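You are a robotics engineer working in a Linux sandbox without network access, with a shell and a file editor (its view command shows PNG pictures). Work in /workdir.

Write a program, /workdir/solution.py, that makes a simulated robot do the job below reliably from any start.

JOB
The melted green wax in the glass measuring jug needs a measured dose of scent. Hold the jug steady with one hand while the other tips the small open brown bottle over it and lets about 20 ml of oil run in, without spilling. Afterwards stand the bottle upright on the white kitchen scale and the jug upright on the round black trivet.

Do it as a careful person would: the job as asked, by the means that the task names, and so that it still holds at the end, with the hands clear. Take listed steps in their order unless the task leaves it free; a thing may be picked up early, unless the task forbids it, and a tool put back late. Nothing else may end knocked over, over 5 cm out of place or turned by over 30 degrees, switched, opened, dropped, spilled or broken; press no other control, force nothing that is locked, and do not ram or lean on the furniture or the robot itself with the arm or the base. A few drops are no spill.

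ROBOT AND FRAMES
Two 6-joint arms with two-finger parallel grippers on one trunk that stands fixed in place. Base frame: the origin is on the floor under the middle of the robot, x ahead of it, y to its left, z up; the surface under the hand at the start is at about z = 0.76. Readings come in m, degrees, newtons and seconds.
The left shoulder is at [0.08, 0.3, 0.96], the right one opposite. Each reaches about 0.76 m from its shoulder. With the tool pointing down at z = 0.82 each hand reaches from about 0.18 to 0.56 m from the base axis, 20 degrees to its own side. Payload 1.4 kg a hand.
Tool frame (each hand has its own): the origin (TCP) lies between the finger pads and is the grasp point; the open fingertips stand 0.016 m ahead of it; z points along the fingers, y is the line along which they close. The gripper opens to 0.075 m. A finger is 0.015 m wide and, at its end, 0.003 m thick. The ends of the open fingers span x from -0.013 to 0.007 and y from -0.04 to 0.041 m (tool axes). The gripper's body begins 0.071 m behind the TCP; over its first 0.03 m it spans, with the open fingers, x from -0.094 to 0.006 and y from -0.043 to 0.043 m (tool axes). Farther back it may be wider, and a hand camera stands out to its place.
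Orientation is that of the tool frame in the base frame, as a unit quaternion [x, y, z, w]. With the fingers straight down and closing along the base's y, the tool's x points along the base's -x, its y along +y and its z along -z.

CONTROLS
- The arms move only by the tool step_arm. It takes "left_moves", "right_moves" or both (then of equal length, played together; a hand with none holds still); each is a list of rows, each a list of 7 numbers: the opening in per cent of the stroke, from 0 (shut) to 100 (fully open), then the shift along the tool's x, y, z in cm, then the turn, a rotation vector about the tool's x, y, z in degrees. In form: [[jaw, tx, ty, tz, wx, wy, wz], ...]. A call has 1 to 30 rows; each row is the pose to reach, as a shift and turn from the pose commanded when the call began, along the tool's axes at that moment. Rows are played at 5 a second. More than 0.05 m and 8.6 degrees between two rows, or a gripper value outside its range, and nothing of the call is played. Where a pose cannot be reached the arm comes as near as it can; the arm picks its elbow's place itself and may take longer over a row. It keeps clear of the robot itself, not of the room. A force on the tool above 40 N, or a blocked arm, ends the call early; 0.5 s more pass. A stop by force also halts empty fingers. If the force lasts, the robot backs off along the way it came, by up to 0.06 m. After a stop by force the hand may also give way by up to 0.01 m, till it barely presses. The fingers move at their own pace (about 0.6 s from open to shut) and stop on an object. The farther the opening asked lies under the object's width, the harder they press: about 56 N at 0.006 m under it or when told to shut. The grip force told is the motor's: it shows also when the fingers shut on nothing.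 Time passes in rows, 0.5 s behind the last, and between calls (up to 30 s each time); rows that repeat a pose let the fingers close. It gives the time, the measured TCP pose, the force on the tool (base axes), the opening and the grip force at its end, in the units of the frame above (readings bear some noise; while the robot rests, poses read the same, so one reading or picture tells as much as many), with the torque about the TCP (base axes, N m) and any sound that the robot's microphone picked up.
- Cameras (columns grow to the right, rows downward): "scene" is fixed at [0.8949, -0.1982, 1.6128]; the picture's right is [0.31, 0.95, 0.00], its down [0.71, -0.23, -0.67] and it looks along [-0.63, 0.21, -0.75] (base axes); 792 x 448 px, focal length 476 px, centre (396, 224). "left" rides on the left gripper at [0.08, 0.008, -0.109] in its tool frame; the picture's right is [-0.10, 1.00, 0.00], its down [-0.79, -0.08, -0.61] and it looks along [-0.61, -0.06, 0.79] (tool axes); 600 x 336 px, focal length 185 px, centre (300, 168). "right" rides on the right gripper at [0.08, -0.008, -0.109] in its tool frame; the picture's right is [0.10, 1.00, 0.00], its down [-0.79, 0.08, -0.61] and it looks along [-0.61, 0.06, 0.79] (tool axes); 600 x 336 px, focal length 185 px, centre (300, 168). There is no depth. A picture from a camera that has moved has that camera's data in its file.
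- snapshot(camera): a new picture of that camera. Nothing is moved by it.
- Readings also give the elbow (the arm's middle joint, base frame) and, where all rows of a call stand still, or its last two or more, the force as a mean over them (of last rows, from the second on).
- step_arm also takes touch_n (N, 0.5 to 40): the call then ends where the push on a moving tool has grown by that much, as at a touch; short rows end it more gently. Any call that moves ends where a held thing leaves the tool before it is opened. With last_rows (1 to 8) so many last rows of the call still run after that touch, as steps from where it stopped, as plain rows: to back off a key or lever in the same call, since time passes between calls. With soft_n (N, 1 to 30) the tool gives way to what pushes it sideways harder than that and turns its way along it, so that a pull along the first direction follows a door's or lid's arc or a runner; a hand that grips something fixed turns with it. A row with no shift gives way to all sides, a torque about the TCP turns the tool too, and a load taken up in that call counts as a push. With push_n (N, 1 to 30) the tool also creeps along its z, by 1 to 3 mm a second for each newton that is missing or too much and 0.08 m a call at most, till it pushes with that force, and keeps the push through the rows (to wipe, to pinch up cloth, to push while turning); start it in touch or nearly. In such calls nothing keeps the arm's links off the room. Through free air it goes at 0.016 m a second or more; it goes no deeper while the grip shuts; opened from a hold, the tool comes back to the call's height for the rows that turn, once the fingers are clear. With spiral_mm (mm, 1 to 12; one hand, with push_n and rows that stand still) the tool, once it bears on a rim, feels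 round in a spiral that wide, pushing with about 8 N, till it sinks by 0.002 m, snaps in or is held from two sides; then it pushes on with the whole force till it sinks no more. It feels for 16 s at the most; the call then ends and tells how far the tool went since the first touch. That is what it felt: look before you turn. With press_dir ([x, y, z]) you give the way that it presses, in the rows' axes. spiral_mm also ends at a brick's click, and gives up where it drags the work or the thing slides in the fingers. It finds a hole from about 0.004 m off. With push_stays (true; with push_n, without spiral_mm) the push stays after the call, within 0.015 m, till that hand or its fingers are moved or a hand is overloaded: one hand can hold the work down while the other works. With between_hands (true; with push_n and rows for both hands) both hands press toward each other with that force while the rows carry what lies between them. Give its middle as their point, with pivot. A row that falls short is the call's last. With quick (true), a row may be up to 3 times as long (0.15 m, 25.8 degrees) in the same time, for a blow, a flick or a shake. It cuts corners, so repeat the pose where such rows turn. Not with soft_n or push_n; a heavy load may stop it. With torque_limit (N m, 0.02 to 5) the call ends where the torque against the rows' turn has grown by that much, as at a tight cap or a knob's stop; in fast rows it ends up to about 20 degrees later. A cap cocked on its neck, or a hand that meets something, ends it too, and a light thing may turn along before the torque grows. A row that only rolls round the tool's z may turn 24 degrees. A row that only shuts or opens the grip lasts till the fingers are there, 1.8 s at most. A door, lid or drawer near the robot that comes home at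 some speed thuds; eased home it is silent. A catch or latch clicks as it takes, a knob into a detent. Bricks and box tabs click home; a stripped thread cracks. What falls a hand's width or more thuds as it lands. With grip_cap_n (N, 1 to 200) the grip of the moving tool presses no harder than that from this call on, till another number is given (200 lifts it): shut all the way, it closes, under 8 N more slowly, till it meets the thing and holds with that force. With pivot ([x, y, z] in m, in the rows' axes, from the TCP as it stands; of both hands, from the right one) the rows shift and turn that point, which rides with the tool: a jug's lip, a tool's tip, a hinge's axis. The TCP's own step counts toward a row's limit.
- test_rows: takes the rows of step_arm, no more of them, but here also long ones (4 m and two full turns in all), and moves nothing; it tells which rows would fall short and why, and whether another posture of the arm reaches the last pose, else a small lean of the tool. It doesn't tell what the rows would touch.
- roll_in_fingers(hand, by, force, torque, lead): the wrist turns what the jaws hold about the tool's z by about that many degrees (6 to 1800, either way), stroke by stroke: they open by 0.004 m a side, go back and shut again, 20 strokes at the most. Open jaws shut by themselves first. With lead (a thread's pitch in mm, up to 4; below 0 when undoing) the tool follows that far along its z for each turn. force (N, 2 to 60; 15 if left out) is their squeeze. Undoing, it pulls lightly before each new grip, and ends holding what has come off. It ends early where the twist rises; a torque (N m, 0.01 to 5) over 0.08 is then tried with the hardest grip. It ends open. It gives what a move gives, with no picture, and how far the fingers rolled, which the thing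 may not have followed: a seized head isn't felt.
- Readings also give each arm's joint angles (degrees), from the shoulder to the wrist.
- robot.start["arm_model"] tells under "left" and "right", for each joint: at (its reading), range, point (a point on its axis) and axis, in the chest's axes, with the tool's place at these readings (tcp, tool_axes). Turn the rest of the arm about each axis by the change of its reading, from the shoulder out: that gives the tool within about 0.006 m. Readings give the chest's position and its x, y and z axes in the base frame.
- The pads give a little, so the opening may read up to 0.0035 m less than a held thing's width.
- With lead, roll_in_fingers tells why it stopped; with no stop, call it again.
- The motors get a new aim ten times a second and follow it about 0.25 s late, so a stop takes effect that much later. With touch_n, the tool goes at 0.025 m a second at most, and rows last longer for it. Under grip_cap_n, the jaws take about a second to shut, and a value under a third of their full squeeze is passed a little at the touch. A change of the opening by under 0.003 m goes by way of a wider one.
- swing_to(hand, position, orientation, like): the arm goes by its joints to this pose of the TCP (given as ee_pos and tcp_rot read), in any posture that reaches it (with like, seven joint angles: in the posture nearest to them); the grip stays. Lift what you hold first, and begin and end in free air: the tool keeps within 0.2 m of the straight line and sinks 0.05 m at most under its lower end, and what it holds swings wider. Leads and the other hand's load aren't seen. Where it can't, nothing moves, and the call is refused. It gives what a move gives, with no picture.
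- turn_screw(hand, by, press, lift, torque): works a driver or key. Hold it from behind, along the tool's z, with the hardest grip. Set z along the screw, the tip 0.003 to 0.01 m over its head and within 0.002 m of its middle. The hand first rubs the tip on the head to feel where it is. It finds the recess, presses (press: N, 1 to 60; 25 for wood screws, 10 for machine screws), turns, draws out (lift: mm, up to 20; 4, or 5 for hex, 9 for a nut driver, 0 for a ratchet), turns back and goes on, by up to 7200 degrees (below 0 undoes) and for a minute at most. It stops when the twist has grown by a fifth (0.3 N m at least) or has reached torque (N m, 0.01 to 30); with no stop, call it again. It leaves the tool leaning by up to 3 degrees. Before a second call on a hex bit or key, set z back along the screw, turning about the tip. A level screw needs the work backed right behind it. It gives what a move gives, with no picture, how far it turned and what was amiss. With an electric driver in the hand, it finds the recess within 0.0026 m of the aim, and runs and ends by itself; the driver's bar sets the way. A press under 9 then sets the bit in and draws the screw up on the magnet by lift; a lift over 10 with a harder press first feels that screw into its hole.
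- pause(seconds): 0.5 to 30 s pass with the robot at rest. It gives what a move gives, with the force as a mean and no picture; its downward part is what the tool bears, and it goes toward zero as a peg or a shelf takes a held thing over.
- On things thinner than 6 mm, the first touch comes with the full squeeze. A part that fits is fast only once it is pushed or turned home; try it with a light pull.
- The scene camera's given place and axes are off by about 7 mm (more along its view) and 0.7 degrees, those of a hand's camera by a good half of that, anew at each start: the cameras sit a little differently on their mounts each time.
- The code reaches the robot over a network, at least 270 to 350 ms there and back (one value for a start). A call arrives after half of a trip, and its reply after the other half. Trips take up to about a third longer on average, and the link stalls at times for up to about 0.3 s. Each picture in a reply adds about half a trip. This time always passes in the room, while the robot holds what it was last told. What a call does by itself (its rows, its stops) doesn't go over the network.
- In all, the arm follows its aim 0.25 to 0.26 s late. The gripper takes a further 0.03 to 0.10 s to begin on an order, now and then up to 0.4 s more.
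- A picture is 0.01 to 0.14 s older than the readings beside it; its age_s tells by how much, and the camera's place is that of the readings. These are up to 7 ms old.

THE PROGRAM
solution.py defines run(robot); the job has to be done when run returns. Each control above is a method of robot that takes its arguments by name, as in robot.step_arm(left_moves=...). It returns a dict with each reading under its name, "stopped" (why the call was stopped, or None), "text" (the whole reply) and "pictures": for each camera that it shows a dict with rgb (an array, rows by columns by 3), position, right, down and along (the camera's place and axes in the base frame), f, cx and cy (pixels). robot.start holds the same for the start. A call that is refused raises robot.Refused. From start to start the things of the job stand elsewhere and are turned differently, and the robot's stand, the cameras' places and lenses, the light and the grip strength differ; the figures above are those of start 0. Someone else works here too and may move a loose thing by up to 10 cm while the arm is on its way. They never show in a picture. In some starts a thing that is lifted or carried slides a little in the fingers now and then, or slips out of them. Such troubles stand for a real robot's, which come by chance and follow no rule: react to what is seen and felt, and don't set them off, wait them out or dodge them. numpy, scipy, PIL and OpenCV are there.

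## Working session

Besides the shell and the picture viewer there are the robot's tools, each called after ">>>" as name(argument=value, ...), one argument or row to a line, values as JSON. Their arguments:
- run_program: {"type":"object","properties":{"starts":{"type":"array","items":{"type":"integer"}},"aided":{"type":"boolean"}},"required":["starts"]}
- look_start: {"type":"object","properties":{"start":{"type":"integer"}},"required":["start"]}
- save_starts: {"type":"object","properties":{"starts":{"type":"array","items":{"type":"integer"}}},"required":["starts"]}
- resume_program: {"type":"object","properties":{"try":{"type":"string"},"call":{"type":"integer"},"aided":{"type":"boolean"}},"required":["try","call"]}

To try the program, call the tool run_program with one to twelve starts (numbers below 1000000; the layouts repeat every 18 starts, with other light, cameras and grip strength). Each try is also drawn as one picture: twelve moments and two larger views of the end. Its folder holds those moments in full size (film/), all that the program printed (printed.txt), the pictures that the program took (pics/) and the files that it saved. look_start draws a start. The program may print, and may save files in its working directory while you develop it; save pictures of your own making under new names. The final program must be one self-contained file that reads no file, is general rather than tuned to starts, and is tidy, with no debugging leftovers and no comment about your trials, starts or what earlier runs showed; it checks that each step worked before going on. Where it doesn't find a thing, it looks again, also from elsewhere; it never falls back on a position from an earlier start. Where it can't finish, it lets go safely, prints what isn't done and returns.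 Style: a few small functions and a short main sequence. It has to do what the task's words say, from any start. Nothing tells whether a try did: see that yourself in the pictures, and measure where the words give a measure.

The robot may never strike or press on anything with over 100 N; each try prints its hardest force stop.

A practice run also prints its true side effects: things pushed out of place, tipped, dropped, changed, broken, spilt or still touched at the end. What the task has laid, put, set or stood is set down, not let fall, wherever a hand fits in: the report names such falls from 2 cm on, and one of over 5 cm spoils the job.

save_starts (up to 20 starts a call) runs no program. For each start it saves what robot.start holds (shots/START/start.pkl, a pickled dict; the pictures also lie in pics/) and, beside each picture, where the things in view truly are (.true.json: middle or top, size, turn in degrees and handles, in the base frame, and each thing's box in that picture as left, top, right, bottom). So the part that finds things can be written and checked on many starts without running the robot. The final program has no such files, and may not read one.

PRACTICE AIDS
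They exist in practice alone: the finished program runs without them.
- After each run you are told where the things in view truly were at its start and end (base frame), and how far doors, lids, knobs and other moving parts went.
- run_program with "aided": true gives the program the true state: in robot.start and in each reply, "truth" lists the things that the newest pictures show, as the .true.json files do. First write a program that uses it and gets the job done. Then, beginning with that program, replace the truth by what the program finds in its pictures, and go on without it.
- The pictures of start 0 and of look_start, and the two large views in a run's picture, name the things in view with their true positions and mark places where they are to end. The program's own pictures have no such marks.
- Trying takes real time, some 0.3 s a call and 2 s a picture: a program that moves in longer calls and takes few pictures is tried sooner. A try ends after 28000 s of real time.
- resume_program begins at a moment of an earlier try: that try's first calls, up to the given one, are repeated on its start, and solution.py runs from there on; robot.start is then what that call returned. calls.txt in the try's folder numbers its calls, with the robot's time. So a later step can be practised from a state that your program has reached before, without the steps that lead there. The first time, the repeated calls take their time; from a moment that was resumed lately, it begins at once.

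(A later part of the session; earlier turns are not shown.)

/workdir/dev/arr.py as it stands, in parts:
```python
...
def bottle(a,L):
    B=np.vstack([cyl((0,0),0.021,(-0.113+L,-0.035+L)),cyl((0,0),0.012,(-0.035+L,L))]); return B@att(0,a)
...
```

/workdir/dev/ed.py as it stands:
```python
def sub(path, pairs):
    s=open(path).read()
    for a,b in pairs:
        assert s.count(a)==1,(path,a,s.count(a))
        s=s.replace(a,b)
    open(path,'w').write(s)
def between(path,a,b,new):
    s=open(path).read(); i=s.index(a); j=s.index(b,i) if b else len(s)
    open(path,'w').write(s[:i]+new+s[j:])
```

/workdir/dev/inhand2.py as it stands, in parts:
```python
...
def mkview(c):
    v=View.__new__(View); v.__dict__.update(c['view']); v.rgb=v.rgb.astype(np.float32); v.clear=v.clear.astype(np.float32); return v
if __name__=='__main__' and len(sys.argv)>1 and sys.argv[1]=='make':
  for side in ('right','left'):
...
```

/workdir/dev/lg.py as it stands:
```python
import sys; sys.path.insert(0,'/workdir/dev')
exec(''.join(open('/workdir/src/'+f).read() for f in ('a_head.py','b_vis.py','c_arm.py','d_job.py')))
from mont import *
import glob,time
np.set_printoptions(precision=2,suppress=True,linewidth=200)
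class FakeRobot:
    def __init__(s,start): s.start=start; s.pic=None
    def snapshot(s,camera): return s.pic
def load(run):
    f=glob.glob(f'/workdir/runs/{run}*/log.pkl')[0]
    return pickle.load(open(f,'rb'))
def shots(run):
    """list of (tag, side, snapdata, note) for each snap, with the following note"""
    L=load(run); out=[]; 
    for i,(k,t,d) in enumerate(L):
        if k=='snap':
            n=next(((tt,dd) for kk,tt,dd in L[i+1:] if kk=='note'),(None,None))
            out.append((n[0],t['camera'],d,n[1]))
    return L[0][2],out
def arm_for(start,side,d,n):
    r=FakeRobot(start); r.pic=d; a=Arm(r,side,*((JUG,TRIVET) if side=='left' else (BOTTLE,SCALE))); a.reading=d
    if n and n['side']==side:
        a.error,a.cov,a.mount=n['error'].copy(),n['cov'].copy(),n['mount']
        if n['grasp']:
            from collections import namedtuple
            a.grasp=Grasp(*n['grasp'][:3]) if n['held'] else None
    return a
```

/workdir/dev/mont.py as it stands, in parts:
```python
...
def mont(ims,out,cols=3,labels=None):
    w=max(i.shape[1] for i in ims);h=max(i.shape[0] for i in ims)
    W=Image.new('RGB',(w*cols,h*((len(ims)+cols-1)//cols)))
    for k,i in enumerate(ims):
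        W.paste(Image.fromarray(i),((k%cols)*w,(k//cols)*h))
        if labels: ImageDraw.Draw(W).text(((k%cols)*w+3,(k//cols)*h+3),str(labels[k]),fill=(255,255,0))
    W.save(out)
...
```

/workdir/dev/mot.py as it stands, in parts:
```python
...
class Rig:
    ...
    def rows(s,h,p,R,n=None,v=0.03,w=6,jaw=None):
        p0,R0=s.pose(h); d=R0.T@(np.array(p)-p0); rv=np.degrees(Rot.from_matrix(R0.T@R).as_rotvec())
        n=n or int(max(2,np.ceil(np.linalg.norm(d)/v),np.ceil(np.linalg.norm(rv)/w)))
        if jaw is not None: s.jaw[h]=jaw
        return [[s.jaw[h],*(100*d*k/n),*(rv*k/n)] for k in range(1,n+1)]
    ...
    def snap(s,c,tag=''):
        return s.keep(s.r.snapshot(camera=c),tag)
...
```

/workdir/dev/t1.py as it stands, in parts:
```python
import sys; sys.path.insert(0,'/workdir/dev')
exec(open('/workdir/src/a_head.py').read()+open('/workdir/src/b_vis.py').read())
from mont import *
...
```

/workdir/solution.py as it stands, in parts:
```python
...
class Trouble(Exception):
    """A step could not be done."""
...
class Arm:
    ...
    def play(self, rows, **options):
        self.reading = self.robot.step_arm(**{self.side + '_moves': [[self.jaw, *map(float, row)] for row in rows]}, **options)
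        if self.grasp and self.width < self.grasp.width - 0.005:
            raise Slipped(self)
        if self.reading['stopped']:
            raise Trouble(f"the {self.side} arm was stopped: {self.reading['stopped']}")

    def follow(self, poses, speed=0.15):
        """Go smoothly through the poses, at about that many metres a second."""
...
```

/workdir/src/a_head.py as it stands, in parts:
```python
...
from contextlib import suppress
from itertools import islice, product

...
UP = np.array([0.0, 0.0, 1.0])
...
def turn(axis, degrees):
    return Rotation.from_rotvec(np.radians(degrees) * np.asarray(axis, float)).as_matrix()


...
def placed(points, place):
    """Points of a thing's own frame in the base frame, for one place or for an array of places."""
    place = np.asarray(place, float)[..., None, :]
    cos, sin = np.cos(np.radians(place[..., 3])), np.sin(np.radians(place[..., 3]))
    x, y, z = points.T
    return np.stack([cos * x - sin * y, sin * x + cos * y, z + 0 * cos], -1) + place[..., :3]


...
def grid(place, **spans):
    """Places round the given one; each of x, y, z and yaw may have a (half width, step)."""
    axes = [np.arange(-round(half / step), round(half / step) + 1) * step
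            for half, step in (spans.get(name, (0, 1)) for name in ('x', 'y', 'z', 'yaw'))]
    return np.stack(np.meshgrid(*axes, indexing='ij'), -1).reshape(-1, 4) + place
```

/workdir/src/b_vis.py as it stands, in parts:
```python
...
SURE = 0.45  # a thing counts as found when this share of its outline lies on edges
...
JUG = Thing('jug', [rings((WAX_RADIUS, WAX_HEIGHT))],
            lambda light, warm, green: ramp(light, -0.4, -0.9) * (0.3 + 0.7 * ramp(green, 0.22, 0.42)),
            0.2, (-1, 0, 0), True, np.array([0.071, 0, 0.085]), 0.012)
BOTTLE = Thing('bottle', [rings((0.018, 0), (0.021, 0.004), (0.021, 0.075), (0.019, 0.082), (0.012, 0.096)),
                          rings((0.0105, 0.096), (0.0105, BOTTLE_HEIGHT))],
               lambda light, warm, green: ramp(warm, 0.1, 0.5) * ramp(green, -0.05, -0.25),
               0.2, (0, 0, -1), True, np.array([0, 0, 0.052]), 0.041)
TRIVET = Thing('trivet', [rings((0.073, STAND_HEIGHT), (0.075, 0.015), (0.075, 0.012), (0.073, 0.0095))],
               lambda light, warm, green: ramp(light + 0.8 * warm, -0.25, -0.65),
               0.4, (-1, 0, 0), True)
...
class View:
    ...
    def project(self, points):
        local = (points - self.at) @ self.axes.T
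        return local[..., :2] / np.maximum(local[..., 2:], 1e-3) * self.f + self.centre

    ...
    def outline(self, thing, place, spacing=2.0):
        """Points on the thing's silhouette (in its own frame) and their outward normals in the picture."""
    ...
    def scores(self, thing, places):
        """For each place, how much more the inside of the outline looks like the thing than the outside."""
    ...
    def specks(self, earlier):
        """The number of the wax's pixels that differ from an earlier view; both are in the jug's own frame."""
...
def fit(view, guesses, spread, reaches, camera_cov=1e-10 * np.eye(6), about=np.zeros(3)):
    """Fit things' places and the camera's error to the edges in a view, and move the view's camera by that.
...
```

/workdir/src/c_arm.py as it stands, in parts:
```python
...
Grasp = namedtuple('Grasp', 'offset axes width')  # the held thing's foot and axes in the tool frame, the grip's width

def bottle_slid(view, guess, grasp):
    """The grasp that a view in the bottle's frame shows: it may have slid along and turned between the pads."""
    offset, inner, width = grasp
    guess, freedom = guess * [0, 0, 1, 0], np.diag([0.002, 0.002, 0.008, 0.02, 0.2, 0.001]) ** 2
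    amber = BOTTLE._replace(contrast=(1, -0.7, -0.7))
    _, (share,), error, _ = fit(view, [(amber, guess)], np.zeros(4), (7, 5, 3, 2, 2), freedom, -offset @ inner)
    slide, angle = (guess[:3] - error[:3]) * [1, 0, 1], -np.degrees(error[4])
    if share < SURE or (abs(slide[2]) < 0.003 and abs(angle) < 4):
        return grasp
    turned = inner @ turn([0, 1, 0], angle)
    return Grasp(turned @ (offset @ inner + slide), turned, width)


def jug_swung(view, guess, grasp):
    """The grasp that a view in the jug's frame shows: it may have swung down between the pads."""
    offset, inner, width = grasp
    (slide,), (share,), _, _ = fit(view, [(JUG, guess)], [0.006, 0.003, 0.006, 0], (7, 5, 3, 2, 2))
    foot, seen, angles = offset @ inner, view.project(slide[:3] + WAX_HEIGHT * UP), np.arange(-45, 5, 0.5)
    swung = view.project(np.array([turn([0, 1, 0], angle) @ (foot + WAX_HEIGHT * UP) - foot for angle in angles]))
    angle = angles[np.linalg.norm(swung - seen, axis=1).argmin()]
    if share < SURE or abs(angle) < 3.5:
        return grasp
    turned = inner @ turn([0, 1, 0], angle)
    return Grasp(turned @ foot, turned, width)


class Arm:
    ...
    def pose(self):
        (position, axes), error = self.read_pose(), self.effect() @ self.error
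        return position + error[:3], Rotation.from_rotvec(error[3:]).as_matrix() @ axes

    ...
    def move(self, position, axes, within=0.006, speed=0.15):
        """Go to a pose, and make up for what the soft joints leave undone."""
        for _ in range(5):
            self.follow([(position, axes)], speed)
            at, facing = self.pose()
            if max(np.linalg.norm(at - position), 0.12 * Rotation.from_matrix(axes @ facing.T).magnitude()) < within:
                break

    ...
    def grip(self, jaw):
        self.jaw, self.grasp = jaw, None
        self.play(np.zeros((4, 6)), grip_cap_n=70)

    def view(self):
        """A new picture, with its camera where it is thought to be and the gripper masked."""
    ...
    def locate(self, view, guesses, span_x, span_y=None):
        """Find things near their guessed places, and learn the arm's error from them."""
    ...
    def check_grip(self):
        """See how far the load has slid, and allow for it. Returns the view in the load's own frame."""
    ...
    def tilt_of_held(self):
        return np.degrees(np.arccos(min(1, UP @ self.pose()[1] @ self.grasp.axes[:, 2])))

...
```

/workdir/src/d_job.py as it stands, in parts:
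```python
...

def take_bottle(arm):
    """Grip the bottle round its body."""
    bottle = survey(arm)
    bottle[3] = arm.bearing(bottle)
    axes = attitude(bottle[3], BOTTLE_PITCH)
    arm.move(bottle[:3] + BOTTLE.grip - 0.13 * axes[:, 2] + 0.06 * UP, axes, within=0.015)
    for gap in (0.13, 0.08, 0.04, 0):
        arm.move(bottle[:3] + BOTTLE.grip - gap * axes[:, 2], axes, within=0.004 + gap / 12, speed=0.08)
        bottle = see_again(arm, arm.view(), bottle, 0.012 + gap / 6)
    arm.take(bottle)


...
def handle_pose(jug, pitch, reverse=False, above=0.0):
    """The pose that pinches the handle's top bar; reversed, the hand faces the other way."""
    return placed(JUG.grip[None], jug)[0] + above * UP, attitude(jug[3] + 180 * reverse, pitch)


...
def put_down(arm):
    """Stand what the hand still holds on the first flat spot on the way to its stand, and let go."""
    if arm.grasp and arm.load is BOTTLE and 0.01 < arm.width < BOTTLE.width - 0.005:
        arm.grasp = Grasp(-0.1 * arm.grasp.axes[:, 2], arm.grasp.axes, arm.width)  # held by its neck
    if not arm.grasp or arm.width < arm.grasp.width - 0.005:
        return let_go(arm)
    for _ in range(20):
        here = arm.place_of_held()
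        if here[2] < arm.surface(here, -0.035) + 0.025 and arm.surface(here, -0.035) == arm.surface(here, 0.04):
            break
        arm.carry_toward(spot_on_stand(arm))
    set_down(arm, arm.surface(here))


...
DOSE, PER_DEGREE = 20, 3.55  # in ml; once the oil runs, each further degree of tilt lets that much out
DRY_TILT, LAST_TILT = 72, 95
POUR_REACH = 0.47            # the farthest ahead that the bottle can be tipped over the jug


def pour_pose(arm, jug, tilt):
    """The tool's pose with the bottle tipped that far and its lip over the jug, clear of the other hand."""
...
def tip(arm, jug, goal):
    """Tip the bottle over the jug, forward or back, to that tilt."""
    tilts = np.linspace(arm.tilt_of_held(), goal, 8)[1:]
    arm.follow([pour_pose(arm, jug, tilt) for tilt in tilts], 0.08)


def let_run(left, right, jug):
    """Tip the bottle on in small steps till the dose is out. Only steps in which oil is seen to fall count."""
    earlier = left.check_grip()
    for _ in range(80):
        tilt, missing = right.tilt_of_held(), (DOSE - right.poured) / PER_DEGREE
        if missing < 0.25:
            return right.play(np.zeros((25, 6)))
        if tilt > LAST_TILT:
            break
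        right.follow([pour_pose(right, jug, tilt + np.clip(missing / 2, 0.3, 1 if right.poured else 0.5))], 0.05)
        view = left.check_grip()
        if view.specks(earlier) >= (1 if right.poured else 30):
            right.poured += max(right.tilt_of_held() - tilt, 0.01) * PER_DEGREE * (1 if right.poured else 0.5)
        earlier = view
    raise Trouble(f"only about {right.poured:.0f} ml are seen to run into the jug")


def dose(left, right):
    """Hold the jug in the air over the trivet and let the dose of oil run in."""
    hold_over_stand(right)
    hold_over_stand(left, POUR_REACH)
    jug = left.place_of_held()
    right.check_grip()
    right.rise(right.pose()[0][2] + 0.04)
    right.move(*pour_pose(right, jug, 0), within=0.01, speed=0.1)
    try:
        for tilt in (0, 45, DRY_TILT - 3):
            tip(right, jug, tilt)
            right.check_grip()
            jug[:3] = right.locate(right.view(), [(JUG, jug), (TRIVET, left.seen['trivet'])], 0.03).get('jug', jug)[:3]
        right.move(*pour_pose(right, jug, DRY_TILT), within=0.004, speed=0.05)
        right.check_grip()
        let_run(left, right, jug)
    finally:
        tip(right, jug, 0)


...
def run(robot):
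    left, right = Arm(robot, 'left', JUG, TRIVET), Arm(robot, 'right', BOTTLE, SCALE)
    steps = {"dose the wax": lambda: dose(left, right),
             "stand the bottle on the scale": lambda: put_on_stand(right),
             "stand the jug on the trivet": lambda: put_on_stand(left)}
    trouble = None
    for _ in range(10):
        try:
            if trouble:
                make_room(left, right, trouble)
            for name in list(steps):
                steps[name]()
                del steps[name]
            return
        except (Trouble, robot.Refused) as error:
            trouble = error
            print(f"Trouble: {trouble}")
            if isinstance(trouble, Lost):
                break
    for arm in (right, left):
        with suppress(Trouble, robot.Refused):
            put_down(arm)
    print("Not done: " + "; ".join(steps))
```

```bash
cd /workdir; cat > dev/showc.py <<'E'
exec(open('/workdir/dev/inhand2.py').read())
def show(C,thing=BOTTLE,gs=None,cols=4):
    ims=[];lab=[]
    for n,c in enumerate(C):
        v=mkview(c); im=c['view']['rgb'].copy(); off,inner,_=c['g0']
        P=v.outline(thing,np.zeros(4),6.)[0]
        for p in v.project(P): cv2.circle(im,tuple(np.int32(p+.5)),1,(0,255,0),-1)
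        if gs is not None and gs[n] is not None:
            v.at,v.axes=((v.at@inner.T+off)-gs[n].offset)@gs[n].axes, v.axes@inner.T@gs[n].axes
            for p in v.project(v.outline(thing,np.zeros(4),6.)[0]): cv2.circle(im,tuple(np.int32(p+.5)),1,(255,0,255),-1)
        ims.append(im[20:260,170:430] if thing is BOTTLE else im[:240,120:480]); lab.append(c['run'][1:3]+'/'+c['run'][9:]+' '+str(c['cnt']))
    mont(ims,'/tmp/m.png',cols,lab)
E
python - <<'E'
exec(open('/workdir/dev/showc.py').read())
C=pickle.load(open('/tmp/cases_right.pkl','rb'))
want=[('018_start10',x) for x in (7,31,124,128,165)]+[('015_start44',x) for x in (101,103,124,142)]+[('017_start3',66)]
show([c for c in C if (c['run'],c['cnt']) in want],cols=5)
E
grep " r " runs/018_start10/notes.txt | grep -v "let_ru" | sed -n '1,8p;18,34p' | cut -c1-150
```

```text
  4.4 #1 r survey       w74.7  | bottle z0 off [ 5. -6.  1.] t0 | trivet z0 off [7. 1. 0.] t0 | scale z0 off [-6. -3.  0.] t0
 13.5 #2 r take_bottle  w74.7  | bottle z0 off [6. 4. 1.] t0
 16.8 #3 r take_bottle  w74.7  | bottle z0 off [5. 6. 1.] t0
 19.8 #4 r take_bottle  w74.7  | bottle z0 off [3. 6. 1.] t0
 22.6 #5 r take_bottle  w74.7  | bottle z0 off [4. 7. 1.] t0
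 25.5 #5 r take         w40.5 F54 tcp [ 3.  0. 54.] | bottle z0 off [4. 7. 1.] t0
 25.5 #6 r WATCH        w40.5 offset [2. 5.] moved 0 | scale z0 off [-6. -3.  0.] t0
 30.2 #7 r grip/hold_o  w40.5 tilt 3.3 pitch 56 grip 54 | bottle z10 off [2. 4. 1.] t3
 82.0 #27 r grip/hold_o  w39.6 tilt 0.2 pitch 56 grip 54 | bottle z30 off [ 7.  3. -1.] t1
 87.3 #29 r grip/hold_o  w39.6 tilt 0.5 pitch 56 grip 54 | bottle z34 off [ 8.  3. -1.] t1
 92.2 #31 r grip/hold_o  w39.2 tilt 0.1 pitch 56 grip 54 | bottle z32 off [12.  2. -1.] t3
392.5 #123 r grip/dose    w39.5 tilt 0.2 pitch 56 grip 54 | bottle z35 off [12.  4. -1.] t3
403.8 #124 r grip/dose    w37.7 tilt 3.4 pitch 59 grip 62 | bottle z152 off [ 4. 14. -6.] t7
403.8 #125 r dose         w37.7 
411.1 #126 r grip/dose    w37.2 tilt 43.7 pitch 59 grip 62 | bottle z152 off [ 34. -13.   7.] t38
411.1 #127 r dose         w37.2  | jug z37 off [ 7. -1.  2.] t1 az-1 | trivet z0 off [6. 2. 0.] t0
417.5 #128 r grip/dose    w37.2 tilt 68.6 pitch 59 grip 62 btilt 68.61 (62.0) ml 0.0 | bottle z158 off [ 45. -28.  25.] t62
417.5 #129 r dose         w37.2  | trivet z0 off [4. 2. 0.] t0
422.0 #130 r grip/dose    w37.2 tilt 72.1 pitch 59 grip 62 btilt 72.11 (66.0) ml 0.0 | bottle z162 off [ 46. -29.  27.] t66
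557.9 #166 r release      w36.6 Fz 1.2 | bottle z15 off [14.  7. -7.] t11
569.6 #167 r survey       w74.5  | bottle z18 off [-0.  1.  1.] t0 | trivet z0 off [0. 1. 0.] t0 | scale z0 off [-0.  1.  0.] t0
577.8 #168 r take_bottle  w74.5  | bottle z18 off [5. 2. 1.] t0
581.1 #169 r take_bottle  w74.5  | bottle z18 off [4. 3. 1.] t0
584.0 #170 r take_bottle  w74.5  | bottle z18 off [4. 3. 1.] t0
587.0 #171 r take_bottle  w74.5  | bottle z18 off [4. 4. 1.] t0
```

View /tmp/m.png

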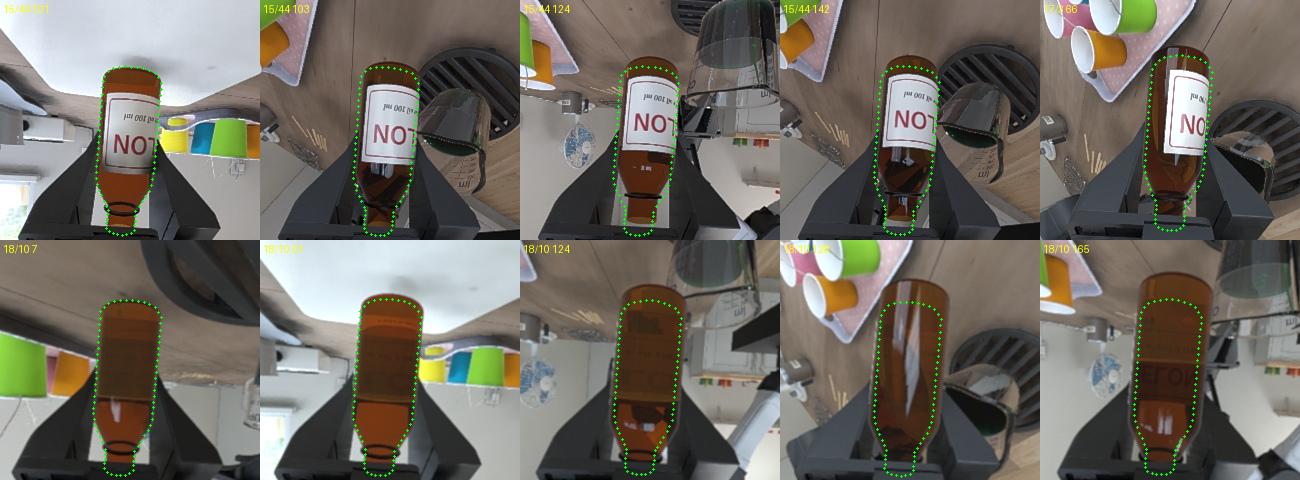

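```bash
cd /workdir; nproc; cat > dev/inhand3.py <<'E'
exec(open('/workdir/dev/showc.py').read())
from multiprocessing import Pool
C=pickle.load(open('/tmp/cases_right.pkl','rb'))
MOVED={('015_start44',1):13,('015_start44',2):103,('017_start44',1):9,('018_start10',1):124,('018_start10',2):175,('018_start27',2):115,('018_start27',3):125,('018_start27',4):135}
SMALL={('017_start3',1):62,('017_start4',1):13,('018_start32',1):62,('015_start17',1):63,('018_start10',1):31,('017_start2',1):60}
def lab(c):
    k=(c['run'],c['take'])
    return 'M' if c['cnt']>=MOVED.get(k,1e9) else 's' if c['cnt']>=SMALL.get(k,1e9) else 'T' if c['tilt']>20 else 'U'
Y=np.array([lab(c) for c in C])
def measure(args):
    i,con,sx,sa,usex,reaches=args; c=C[i]; view=mkview(c); offset,inner,_=c['g0']
    places = grid([0, 0, -0.02, 0], x=(0.024, 0.004), z=(0.04, 0.002))
    guess = places[view.scores(BOTTLE, places).argmax()]*[usex,0,1,0]
    _,(sh,),e,cov=fit(view,[(BOTTLE._replace(contrast=con),guess)],np.zeros(4),reaches,np.diag([sx,.002,.008,.02,sa,.001])**2,-offset@inner)
    return 1000*(guess[0]-e[0]),1000*(guess[2]-e[2]),-np.degrees(e[4]),sh
def report(name,M):
    print(name)
    for y in 'UT':
        m=M[Y==y]; print('  ',y,len(m),*['%s %.1f..%.1f [%.1f %.1f]'%(n,*np.percentile(m[:,k],[3,97]),m[:,k].min(),m[:,k].max()) for k,n in enumerate(['x','z','a'])],'share %.2f'%np.percentile(m[:,3],3))
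    pick=[i for i,c in enumerate(C) if Y[i]=='M' and c['cnt'] in (13,103,124,130,142,92,128,165,175,115,125,135)]
    print('   M',' '.join('%s:%.0f,%.0f,%+.0f(%.1f)'%(C[i]['run'][-2:]+'/%d'%C[i]['cnt'],*M[i]) for i in pick))
if __name__=='__main__':
  with Pool() as P:
    for v in [((1,-.7,-.7),.002,.2,0,(7,5,3,2,2)),((1,-.7,-.7),.008,.2,0,(7,5,3,2,2)),((1,-.7,-.7),.01,.02,0,(7,5,3,2,2)),((1,-1,0),.008,.2,0,(7,5,3,2,2)),((0,0,-1),.008,.2,0,(7,5,3,2,2))]:
        report(v,np.array(P.map(measure,[(i,*v) for i in range(len(C))])))
E
time OMP_NUM_THREADS=1 python dev/inhand3.py
```

```text
2
((1, -0.7, -0.7), 0.002, 0.2, 0, (7, 5, 3, 2, 2))
   U 324 x -0.6..2.5 [-1.1 4.2] z -1.1..0.3 [-13.8 0.7] a -0.6..2.7 [-2.7 3.7] share 0.62
   T 41 x -1.3..3.4 [-1.9 3.8] z -8.2..-0.7 [-17.2 0.4] a -5.2..10.5 [-7.6 10.9] share 0.33
   M 44/13:0,-21,+3(0.8) 44/103:3,-6,-6(0.7) 44/124:2,-12,-13(0.7) 44/128:2,-11,-10(0.8) 44/130:3,-10,-10(0.8) 44/142:3,-13,-14(0.7) 44/13:-1,-11,+2(0.8) 44/92:-1,-16,-1(0.7) 10/124:-4,-8,+3(0.5) 10/128:-5,-11,+9(0.6) 10/130:-7,-10,+9(0.6) 10/165:-6,-13,+13(0.6) 10/175:-3,-17,+3(1.0) 27/115:-1,-15,+3(0.8) 27/125:-2,-17,+2(0.8) 27/135:-0,-13,+2(0.8)
((1, -0.7, -0.7), 0.008, 0.2, 0, (7, 5, 3, 2, 2))
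   U 324 x -0.8..3.3 [-2.0 6.0] z -1.2..0.3 [-13.9 0.7] a -0.4..2.9 [-4.0 3.8] share 0.63
   T 41 x -7.5..5.0 [-8.3 5.1] z -8.3..0.0 [-10.0 0.2] a -5.5..9.1 [-9.9 11.4] share 0.31
   M 44/13:0,-21,+3(0.8) 44/103:3,-6,-5(0.8) 44/124:3,-11,-10(0.7) 44/128:3,-10,-9(0.8) 44/130:3,-10,-9(0.8) 44/142:5,-13,-10(0.7) 44/13:-1,-11,+2(0.8) 44/92:-1,-16,-1(0.7) 10/124:-15,-2,-3(0.8) 10/128:-14,-7,+2(0.7) 10/130:-15,-6,+1(0.9) 10/165:-20,-6,+3(0.9) 10/175:-3,-17,+2(1.0) 27/115:-1,-15,+3(0.8) 27/125:-3,-17,+2(0.8) 27/135:-0,-13,+2(0.8)
((1, -0.7, -0.7), 0.01, 0.02, 0, (7, 5, 3, 2, 2))
   U 324 x -0.9..2.8 [-1.5 5.0] z -1.1..0.4 [-13.7 0.7] a -0.1..1.5 [-0.5 2.2] share 0.60
   T 41 x -11.7..4.8 [-13.4 5.5] z -8.4..3.0 [-16.0 3.1] a -0.2..1.2 [-0.3 1.3] share 0.30
   M 44/13:-0,-22,+2(0.7) 44/103:7,-6,-1(0.7) 44/124:9,-11,-2(0.7) 44/128:8,-10,-2(0.7) 44/130:5,-8,-2(0.7) 44/142:8,-10,-2(0.6) 44/13:-1,-11,+1(0.8) 44/92:-1,-16,-0(0.7) 10/124:-13,-3,-1(0.8) 10/128:-15,-6,+0(0.8) 10/130:-15,-6,+0(0.9) 10/165:-21,-5,+1(0.8) 10/175:-4,-17,+1(0.9) 27/115:-1,-15,+2(0.7) 27/125:-3,-17,+1(0.7) 27/135:-1,-13,+1(0.8)
((1, -1, 0), 0.008, 0.2, 0, (7, 5, 3, 2, 2))
   U 324 x -1.8..3.9 [-9.8 6.6] z -1.2..1.2 [-3.8 4.1] a -2.3..5.4 [-4.6 12.0] share 0.36
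   T 41 x -0.8..7.9 [-1.9 9.8] z -6.2..-0.8 [-9.8 -0.1] a -3.3..2.5 [-5.3 2.7] share 0.03
   M 44/13:2,-21,+4(0.5) 44/103:-0,-12,-1(0.1) 44/124:3,-11,-12(0.5) 44/128:4,-11,-9(0.6) 44/130:4,-11,-9(0.6) 44/142:3,-12,-11(0.1) 44/13:-0,-11,+3(0.5) 44/92:-0,-16,-2(0.5) 10/124:-14,-3,-3(0.6) 10/128:-8,-10,+3(0.3) 10/130:-9,-9,+3(0.3) 10/165:-20,-6,+3(0.5) 10/175:-2,-17,+3(0.7) 27/115:0,-15,+3(0.6) 27/125:-1,-17,+3(0.6) 27/135:1,-13,+2(0.6)
((0, 0, -1), 0.008, 0.2, 0, (7, 5, 3, 2, 2))
   U 324 x -1.0..3.0 [-11.6 4.0] z -1.1..0.4 [-13.7 3.3] a 0.2..3.0 [-3.7 5.4] share 0.66
   T 41 x -7.0..4.3 [-8.6 4.8] z -2.8..0.1 [-15.1 0.3] a -3.2..6.7 [-3.8 11.5] share 0.48
   M 44/13:0,-21,+4(0.8) 44/103:3,-6,-6(0.8) 44/124:4,-11,-8(0.8) 44/128:3,-10,-8(0.8) 44/130:3,-10,-8(0.8) 44/142:-3,-6,+1(0.6) 44/13:-1,-11,+2(0.9) 44/92:-1,-15,+0(0.7) 10/124:-15,-2,-2(0.8) 10/128:-17,-6,+1(0.9) 10/130:-16,-6,+1(0.9) 10/165:-20,-6,+5(0.9) 10/175:-3,-17,+3(1.0) 27/115:-1,-15,+3(0.8) 27/125:-3,-17,+2(0.8) 27/135:-0,-13,+1(0.8)
real	5m8.627s
user	9m22.806s
sys	0m25.797s
```

```bash
cd /workdir; cat > dev/inhand4.py <<'E'
exec(open('/workdir/dev/inhand3.py').read().split("if __name__")[0])
def both(args):
    i,con=args; c=C[i]; offset,inner,_=c['g0']
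    m=measure((i,con,.008,.2,0,(7,5,3,2,2)))
    _,(sh,),e,cov=fit(mkview(c),[(BOTTLE._replace(contrast=con),np.zeros(4))],np.zeros(4),(2,2),np.diag([.001,.001,.0005,.01,.01,.001])**2,-offset@inner)
    return (*m,sh)
if __name__=='__main__':
  I=[i for i in range(len(C)) if Y[i]!='U' or i%3==0 or C[i]['run']=='015_start11']
  with Pool() as P:
    for con in [(1,-.7,-.7),(0,0,-1)]:
        M=np.array(P.map(both,[(i,con) for i in I])); pickle.dump((I,M),open('/tmp/M%d.pkl'%con[0],'wb')); print(con)
        for y in 'UTsM':
            print(' ',y,' '.join('%s:%.0f,%.0f,%+.0f(%.2f/%.2f)'%(C[i]['run'][-2:]+'/%d'%C[i]['cnt'],*m) for i,m in zip(I,M) if Y[i]==y and (y=='M' and (C[i]['tilt']>20 or C[i]['cnt']%5==0) or y=='s' and C[i]['tilt']>20 or y in 'UT' and (abs(m[0])>5 or abs(m[1])>4 or abs(m[2])>4))))
E
time OMP_NUM_THREADS=1 python dev/inhand4.py
```

```text
(1, -0.7, -0.7)
  U t7/11:-2,-14,-4(0.26/0.66) t7/62:6,-2,+3(0.63/0.53)
  T 44/110:5,-2,+2(0.63/0.54) 44/114:-8,-10,-10(0.23/0.54) t6/72:-1,-1,+10(0.51/0.48) t6/94:2,-2,+11(0.46/0.38) 16/76:5,-2,+1(0.90/0.71) 27/103:-6,-0,+4(0.68/0.33) 27/155:-3,-1,+5(0.62/0.60) 27/175:-6,-0,+6(0.66/0.65) 27/197:-3,-1,+5(0.65/0.57) 27/217:-6,-0,+7(0.65/0.61) 27/237:-8,0,+6(0.65/0.68) t7/66:-1,-10,-7(0.28/0.51)
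  s t2/65:1,-1,+2(0.63/0.50) t2/67:1,-2,+2(0.69/0.59) t2/69:1,-2,+2(0.76/0.53) t3/64:1,-6,-4(0.74/0.32) t3/66:1,-7,-1(0.62/0.27) t3/68:1,-6,-1(0.68/0.31) t4/74:1,-8,-2(0.55/0.12) t4/76:-4,-14,+1(0.21/0.09) t4/78:1,-8,-0(0.50/0.13) 32/64:1,-0,+1(0.62/0.64) 32/66:3,-1,+2(0.71/0.69) 32/68:1,-0,+0(0.78/0.77)
  M 44/15:0,-21,+3(0.78/0.28) 44/103:3,-6,-5(0.76/0.09) 44/130:3,-10,-9(0.80/0.43) 44/140:3,-10,-9(0.86/0.31) 44/142:5,-13,-10(0.72/0.11) 44/15:-1,-11,+2(0.80/0.30) 44/25:-1,-11,+2(0.84/0.36) 10/126:-16,-5,-1(0.95/0.31) 10/128:-14,-7,+2(0.72/0.26) 10/130:-15,-6,+1(0.89/0.26) 10/165:-20,-6,+3(0.89/0.31) 10/175:-3,-17,+2(0.96/0.59) 27/115:-1,-15,+3(0.76/0.28) 27/125:-3,-17,+2(0.78/0.51) 27/135:-0,-13,+2(0.76/0.27)
(0, 0, -1)
  U t7/11:1,-14,+0(0.22/0.64) t7/62:-12,3,+5(0.64/0.55)
  T 44/114:1,-15,-4(0.36/0.71) t6/94:2,-2,+12(0.45/0.46) 27/103:-6,-0,+5(0.65/0.66) 27/155:-4,-1,+5(0.63/0.65) 27/175:-7,-0,+6(0.67/0.72) 27/197:-4,-1,+5(0.65/0.61) 27/217:-7,0,+7(0.66/0.72) 27/237:-9,0,+7(0.65/0.73)
  s t2/65:1,-2,-3(0.70/0.58) t2/67:1,-2,+4(0.80/0.61) t2/69:1,-2,+2(0.79/0.61) t3/64:1,-7,-5(0.76/0.33) t3/66:1,-6,-1(0.68/0.33) t3/68:0,-6,-1(0.71/0.38) t4/74:1,-9,-3(0.57/0.13) t4/76:-3,-14,+0(0.22/0.09) t4/78:1,-8,-0(0.56/0.13) 32/64:1,-1,-1(0.60/0.58) 32/66:1,-0,+1(0.72/0.72) 32/68:0,-0,+1(0.79/0.78)
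  M 44/15:0,-21,+4(0.80/0.28) 44/103:3,-6,-6(0.76/0.10) 44/130:3,-10,-8(0.77/0.33) 44/140:3,-10,-9(0.90/0.31) 44/142:-3,-6,+1(0.61/0.12) 44/15:-1,-11,+2(0.82/0.35) 44/25:-1,-11,+2(0.90/0.42) 10/126:-15,-6,-2(0.82/0.33) 10/128:-17,-6,+1(0.88/0.26) 10/130:-16,-6,+1(0.95/0.26) 10/165:-20,-6,+5(0.87/0.32) 10/175:-3,-17,+3(0.96/0.59) 27/115:-1,-15,+3(0.82/0.37) 27/125:-3,-17,+2(0.84/0.54) 27/135:-0,-13,+1(0.82/0.35)
real	1m35.746s
user	2m53.571s
sys	0m6.557s
```

```bash
cd /workdir; for r in 018_start7 017_start5 018_start13 018_start8; do echo $r; grep "let_ru" runs/$r/notes.txt | sed -E 's/^ *([0-9.]+) .*btilt ([0-9.]+) \(([0-9.]+)\) ml ([0-9.]+).*/\2(\3)\4/' | tr '\n' ' '; echo; done; cat dev/steps.py | head -30
```

```text
018_start7
71.80(71.0)0.0 72.36(72.0)0.0 72.55(72.0)0.0 73.09(72.0)0.0 73.60(73.0)0.0 73.92(73.0)0.0 74.32(74.0)0.0 74.81(74.0)0.0 75.52(75.0)0.0 75.98(75.0)0.0 76.32(76.0)0.0 76.76(76.0)0.0 77.08(76.0)0.0 77.59(77.0)0.0 78.00(77.0)0.0 78.45(78.0)0.0 78.79(78.0)0.0 79.38(79.0)0.0 80.23(80.0)1.0 81.14(80.0)4.1 82.00(81.0)7.3 82.86(82.0)10.3 83.69(83.0)13.4 84.08(84.0)16.4 84.79(84.0)17.7 
017_start5
72.07(71.0)0.0 72.49(71.0)0.0 72.73(72.0)0.0 73.41(72.0)0.0 74.30(73.0)0.0 74.69(74.0)0.0 74.98(74.0)0.0 75.36(74.0)0.0 76.00(75.0)0.0 76.37(75.0)0.0 76.55(75.0)0.0 77.50(77.0)0.0 78.34(77.0)0.0 78.82(78.0)0.0 78.94(78.0)0.0 79.37(78.0)0.0 79.88(79.0)0.0 80.19(79.0)0.0 80.62(80.0)0.0 81.82(81.0)0.8 82.82(82.0)5.0 83.94(83.0)8.6 85.27(84.0)12.5 85.24(84.0)17.3 85.66(85.0)17.3 85.71(85.0)18.8 86.30(85.0)19.0 
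018_start13
72.24(71.0)0.0 72.46(71.0)0.0 73.28(72.0)0.0 73.85(73.0)0.0 74.57(73.0)0.0 75.28(74.0)0.0 75.69(75.0)0.0 76.55(76.0)0.0 77.16(76.0)0.0 77.85(77.0)0.0 78.18(77.0)0.0 79.29(78.0)0.0 80.12(79.0)0.0 80.65(80.0)1.5 82.03(81.0)3.4 83.56(82.0)8.2 83.95(83.0)13.7 85.18(84.0)15.1 
018_start8
72.03(71.0)0.0 72.57(72.0)0.0 73.15(72.0)0.0 73.66(73.0)0.0 74.07(73.0)0.0 74.72(74.0)0.0 75.03(74.0)0.0 75.92(75.0)0.0 76.58(76.0)0.0 77.05(76.0)0.0 77.57(77.0)0.0 78.44(78.0)0.0 78.89(78.0)0.0 79.44(79.0)0.0 79.89(79.0)0.0 80.49(80.0)0.0 81.88(81.0)1.1 83.08(82.0)6.0 83.95(83.0)10.2 84.72(84.0)13.3 85.30(84.0)16.1 86.11(85.0)18.1 
exec(open('/workdir/dev/lg.py').read())
run,t0,t1=sys.argv[1],float(sys.argv[2]),float(sys.argv[3])
for k,t,d in load(run):
    if k=='step' and t0<=d['time_s']<=t1:
        side='left' if 'left_moves' in t else 'right'; m=np.array(t[side+'_moves'])
        extra=[l for l in d['text'].split('\n') if not l.startswith(('left_','right_','time_s','chest','left joints','right joints'))]
        print(d['time_s'],side[0],len(m),m[-1],d[side+'_ee_pos'],'w',d[side+'_grip_width'],d[side+'_grasp_force'],'F',d[side+'_force'],'T',d[side+'_wrist_torque'],d['stopped'],extra)
```

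```bash
cd /workdir; cat > dev/onset.py <<'E'
exec(open('/workdir/dev/lg.py').read())
import os
G={'017_start2':19,'017_start3':21,'017_start4':18,'017_start5':22,'017_start6':19,'017_start44':19,'018_start7':16,'018_start8':21,'018_start10':22,'018_start12':21,'018_start13':18,'018_start16':19,'018_start32':20}
for run,g in G.items():
    L=pickle.load(open(f'/workdir/runs/{run}/log.pkl','rb')); start=L[0][2]; last={}; prev=None; out=[]; rows=[]
    for i,(k,t,d) in enumerate(L):
        if k=='snap': snap=d
        if k=='step' and 'right_moves' in t: rs=d
        if k=='note':
            last[d['side']]=d
            if t=='grip/let_ru':
                a=arm_for(start,'left',snap,d); v=a.view(); (p,ax),(off,inner,_)=a.pose(),a.grasp
                v.at,v.axes=((v.at-p)@ax-off)@inner,v.axes@ax@inner
                b=arm_for(start,'right',rs,last['right']); b2=arm_for(start,'right',snap,last['right'])
                rows.append((b.tilt_of_held(),b2.tilt_of_held(),snap['truth0']['bottle'][4],v.specks(prev) if prev else 0)); prev=v
    R=np.array(rows); lag=np.mean(R[-18:,1]-R[-18:,2]); f=np.argmax(R[:,3]>=30)
    fin=arm_for(start,'right',next(d for k,t,d in L if k=='step' and len(t.get('right_moves',[]))==25 and not np.any(np.array(t['right_moves'])[:,1:])),last['right'])
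    print(run,g,'lag %.1f'%lag,' '.join('%.1f:%d'%(r[1]-lag,r[3]) for r in R[f-2:]),'| creep %.2f'%np.mean(R[:,1]-R[:,0]))
E
python dev/onset.py
```

```text
017_start2 19 lag 3.4 78.3:0 79.3:0 79.4:298 80.6:78 81.8:31 82.7:34 83.7:50 84.2:149 85.0:9 | creep 0.00
017_start3 21 lag 2.0 78.4:1 78.8:0 79.7:470 80.5:34 81.6:26 83.0:18 83.8:103 84.3:23 84.4:5 85.0:52 | creep 0.01
017_start4 18 lag 1.7 77.6:0 78.0:0 78.5:415 79.4:1 80.3:54 81.2:295 82.0:480 83.1:231 83.1:113 83.5:6 83.7:42 | creep -0.00
017_start5 22 lag 1.0 78.9:0 79.2:0 79.6:389 80.8:7 81.8:56 82.9:78 84.2:301 84.2:36 84.7:7 84.7:1 85.3:20 | creep -0.00
017_start6 19 lag 1.2 78.4:0 79.0:0 79.5:345 80.6:116 81.8:117 82.8:83 83.7:142 84.3:73 84.6:33 84.9:32 | creep 0.01
017_start44 19 lag 1.1 77.4:0 78.2:0 78.6:63 79.6:286 80.9:13 82.1:164 83.0:4 83.5:0 84.4:86 84.7:0 85.2:56 | creep -0.00
018_start7 16 lag 0.7 77.8:0 78.1:0 78.7:46 79.5:465 80.4:84 81.3:31 82.2:86 83.0:53 83.4:3 84.1:11 | creep 0.01
018_start8 21 lag 0.8 78.6:0 79.1:0 79.7:414 81.0:19 82.1:20 83.1:34 83.9:4 84.5:23 85.3:3 | creep -0.00
018_start10 22 lag 6.7 77.7:0 78.4:0 79.1:72 80.1:421 81.4:17 82.2:2 83.1:48 84.1:40 84.5:0 84.9:23 | creep 0.01
018_start12 21 lag 1.2 78.0:0 78.7:0 79.2:381 80.1:42 81.1:11 82.1:159 83.0:115 83.8:103 84.2:35 84.9:41 | creep -0.01
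018_start13 18 lag 1.1 77.1:0 78.2:0 79.0:454 79.5:14 81.0:52 82.3:84 82.8:62 84.1:147 | creep 0.02
018_start16 19 lag 0.3 78.7:0 78.7:0 79.4:473 80.7:6 81.4:99 82.3:16 83.6:51 83.9:83 84.4:31 84.8:82 | creep 0.00
018_start32 20 lag 1.7 78.7:0 79.0:0 79.8:353 80.7:122 81.9:5 83.0:104 84.2:1258 84.4:2235 85.1:65 | creep 0.02
```

```bash
cd /workdir; cat > dev/moved.py <<'E'
exec(open('/workdir/dev/lg.py').read())
import os
for f in sorted(glob.glob(f'/workdir/runs/{sys.argv[1]}*/log.pkl')):
    L=pickle.load(open(f,'rb')); first={}; mx={}; taken=set()
    for k,t,d in L:
        if k=='note' and t=='take': taken.add('glass measuring jug' if d['side']=='left' else 'fragrance oil bottle')
        if k in('start','snap'):
            for x in d.get('truth') or []:
                if 'centre' not in x or x['name'] in taken or x['name'] in ('craft stick','wicked paper cup','candle wick'): continue
                c=np.array(x['centre']); first.setdefault(x['name'],c); m=np.linalg.norm(c-first[x['name']])
                if m>.004 and x['name'] not in mx: mx[x['name']]=(round(m,3),d.get('time_s'))
    print(f.split('/')[-2],mx,end='; ')
E
python dev/moved.py 01
```

```text
010_start11 {'glass measuring jug': (np.float64(0.033), 33.5)}; 011_start19 {'glass measuring jug': (np.float64(0.036), 32.7), 'fragrance oil bottle': (np.float64(0.043), 391.4)}; 011_start29 {'glass measuring jug': (np.float64(0.034), 34.1), 'fragrance oil bottle': (np.float64(0.043), 402.4)}; 012_start44 {}; 012_start47 {}; 015_start0 {}; 015_start11 {}; 015_start17 {}; 015_start44 {}; 017_start2 {}; 017_start3 {}; 017_start4 {}; 017_start44 {}; 017_start5 {}; 017_start6 {}; 018_start10 {}; 018_start12 {}; 018_start13 {}; 018_start16 {}; 018_start27 {}; 018_start32 {}; 018_start7 {}; 018_start8 {}; 
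```

```bash
cd /workdir; python - <<'E'
exec(open('dev/ed.py').read())
between('src/c_arm.py','def bottle_slid','def jug_swung','''def bottle_slid(view, guess, grasp):
    """The grasp that a view in the bottle's frame shows, where that fits it clearly better than the known one."""
    offset, inner, width = grasp
    guess, pads = guess * [0, 0, 1, 0], -offset @ inner
    fixed, free = np.diag([1, 1, 0.5, 10, 10, 1]) ** 2 / 1e6, np.diag([8, 2, 8, 20, 200, 1]) ** 2 / 1e6
    _, (unmoved,), _, _ = fit(copy(view), [(BOTTLE, np.zeros(4))], np.zeros(4), (2, 2), fixed, pads)
    _, (moved,), error, _ = fit(view, [(BOTTLE, guess)], np.zeros(4), (7, 5, 3, 2, 2), free, pads)
    if moved < max(SURE, unmoved + 0.2):
        return grasp
    turned = inner @ turn([0, 1, 0], -np.degrees(error[4]))
    return Grasp(turned @ ((guess[:3] - error[:3]) * [1, 0, 1] - pads), turned, width)


''')
sub('src/a_head.py',[("from itertools import","from copy import copy\nfrom itertools import")])
sub('src/b_vis.py',[("np.array([0, 0, 0.052]), 0.041)","np.array([-0.005, 0, 0.052]), 0.041)")])
sub('src/d_job.py',[
("""    arm.move(bottle[:3] + BOTTLE.grip - 0.13 * axes[:, 2] + 0.06 * UP, axes, within=0.015)
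    for gap in (0.13, 0.08, 0.04, 0):
        arm.move(bottle[:3] + BOTTLE.grip - gap * axes[:, 2], axes, within=0.004 + gap / 12, speed=0.08)
""","""    arm.move(grip_point(BOTTLE, bottle) - 0.13 * axes[:, 2] + 0.06 * UP, axes, within=0.015)
    for gap in (0.13, 0.08, 0.04, 0):
        arm.move(grip_point(BOTTLE, bottle) - gap * axes[:, 2], axes, within=0.004 + gap / 12, speed=0.08)
"""),
("def take_bottle(arm):","def grip_point(thing, place):\n    return place[:3] + turn(UP, place[3]) @ thing.grip\n\n\ndef take_bottle(arm):"),
("placed(JUG.grip[None], jug)[0] + above * UP","grip_point(JUG, jug) + above * UP"),
("""    earlier = left.check_grip()
    for _ in range(80):""","""    earlier, specks = left.check_grip(), 0
    for _ in range(80):"""),
("""        if view.specks(earlier) >= (1 if right.poured else 30):
""","""        specks = view.specks(earlier) + (0 if right.poured else specks)
        if specks > (0 if right.poured else PUDDLE):
"""),
("DRY_TILT, LAST_TILT = 72, 95\n","DRY_TILT, LAST_TILT = 72, 95\nPUDDLE = 100                 # so many of the wax's pixels change when the oil begins to run\n"),
("""        for tilt in (0, 45, DRY_TILT - 3):
            tip(right, jug, tilt)
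            right.check_grip()
            jug[:3] = right.locate(right.view(), [(JUG, jug), (TRIVET, left.seen['trivet'])], 0.03).get('jug', jug)[:3]
""","""        for tilt in (45, DRY_TILT - 3):
            right.check_grip()
            tip(right, jug, tilt)
            right.locate(right.view(), [(TRIVET, left.seen['trivet'])], 0.03)
"""),
("for _ in range(10):\n        try:","for _ in range(20):\n        try:"),
])
E
sed -n '/^def let_run/,/^# ---.*the job/p' src/d_job.py
```

```text
def let_run(left, right, jug):
    """Tip the bottle on in small steps till the dose is out. Only steps in which oil is seen to fall count."""
    earlier, specks = left.check_grip(), 0
    for _ in range(80):
        tilt, missing = right.tilt_of_held(), (DOSE - right.poured) / PER_DEGREE
        if missing < 0.25:
            return right.play(np.zeros((25, 6)))
        if tilt > LAST_TILT:
            break
        right.follow([pour_pose(right, jug, tilt + np.clip(missing / 2, 0.3, 1 if right.poured else 0.5))], 0.05)
        view = left.check_grip()
        specks = view.specks(earlier) + (0 if right.poured else specks)
        if specks > (0 if right.poured else PUDDLE):
            right.poured += max(right.tilt_of_held() - tilt, 0.01) * PER_DEGREE * (1 if right.poured else 0.5)
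        earlier = view
    raise Trouble(f"only about {right.poured:.0f} ml are seen to run into the jug")


def dose(left, right):
    """Hold the jug in the air over the trivet and let the dose of oil run in."""
    hold_over_stand(right)
    hold_over_stand(left, POUR_REACH)
    jug = left.place_of_held()
    right.check_grip()
    right.rise(right.pose()[0][2] + 0.04)
    right.move(*pour_pose(right, jug, 0), within=0.01, speed=0.1)
    try:
        for tilt in (45, DRY_TILT - 3):
            right.check_grip()
            tip(right, jug, tilt)
            right.locate(right.view(), [(TRIVET, left.seen['trivet'])], 0.03)
        right.move(*pour_pose(right, jug, DRY_TILT), within=0.004, speed=0.05)
        right.check_grip()
        let_run(left, right, jug)
    finally:
        tip(right, jug, 0)


# ---------------------------------------------------------------- the job
```

```bash
cd /workdir; python - <<'E'
exec(open('dev/ed.py').read())
between('src/d_job.py','def let_run','def dose','''def let_run(left, right, jug):
    """Tip the bottle on in small steps till the dose is out. Only steps in which oil is seen to fall count."""
    earlier, specks, running = left.check_grip(), 0, False
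    for _ in range(80):
        tilt, missing = right.tilt_of_held(), (DOSE - right.poured) / PER_DEGREE
        if missing < 0.25:
            return right.play(np.zeros((25, 6)))
        if tilt > LAST_TILT:
            break
        right.follow([pour_pose(right, jug, tilt + np.clip(missing / 2, 0.3, 1 if running else 0.5))], 0.05)
        view, gained = left.check_grip(), max(right.tilt_of_held() - tilt, 0) * PER_DEGREE
        if running:
            right.poured += gained * (view.specks(earlier) > 0)
        else:
            specks += view.specks(earlier)
            running = specks > (DROPS if right.poured else PUDDLE)
            right.poured += running * gained / 2
        earlier = view
    raise Trouble(f"only about {right.poured:.0f} ml are seen to run into the jug")


''')
sub('src/d_job.py',[("PUDDLE = 100                 # so many of the wax's pixels change when the oil begins to run\n","PUDDLE, DROPS = 100, 15      # so many of the wax's pixels change when oil first runs in, and when more follows\n")])
E
cat src/*.py > solution.py; python - <<'E'
exec(open('/workdir/dev/showc.py').read())
C=pickle.load(open('/tmp/cases_right.pkl','rb'))
for c in C:
    if (c['run'],c['cnt']) in [('018_start27',103),('018_start27',237),('018_start27',115),('018_start10',128),('015_start44',124),('017_start6',72),('017_start44',13)]:
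        v=mkview(c); places = grid([0, 0, -0.02, 0], x=(0.024, 0.004), z=(0.04, 0.002)); g=bottle_slid(v,places[v.scores(BOTTLE, places).argmax()],Grasp(*c['g0']))
        print(c['run'],c['cnt'],'before',-1000*c['g0'][0]@c['g0'][1],'after',-1000*g.offset@g.axes,'pitch %.0f'%np.degrees(np.arccos(-g.axes[2,2])))
E
```

```text
015_start44 124 before [ 1.72  0.   53.71] after [-2.61  0.   64.35] pitch 48
017_start44 13 before [ 1.04  0.   50.69] after [ 2.5  0.  61.8] pitch 57
017_start6 72 before [ 3.51  0.   55.63] after [ 3.51  0.   55.63] pitch 56
018_start10 128 before [ 2.64  0.   54.47] after [19.3   0.   60.19] pitch 57
018_start27 103 before [ 1.45  0.   51.44] after [ 1.45  0.   51.44] pitch 55
018_start27 115 before [ 3.44  0.   54.1 ] after [ 4.34  0.   69.46] pitch 59
018_start27 237 before [ 2.77  0.   51.97] after [ 2.77  0.   51.97] pitch 55
```

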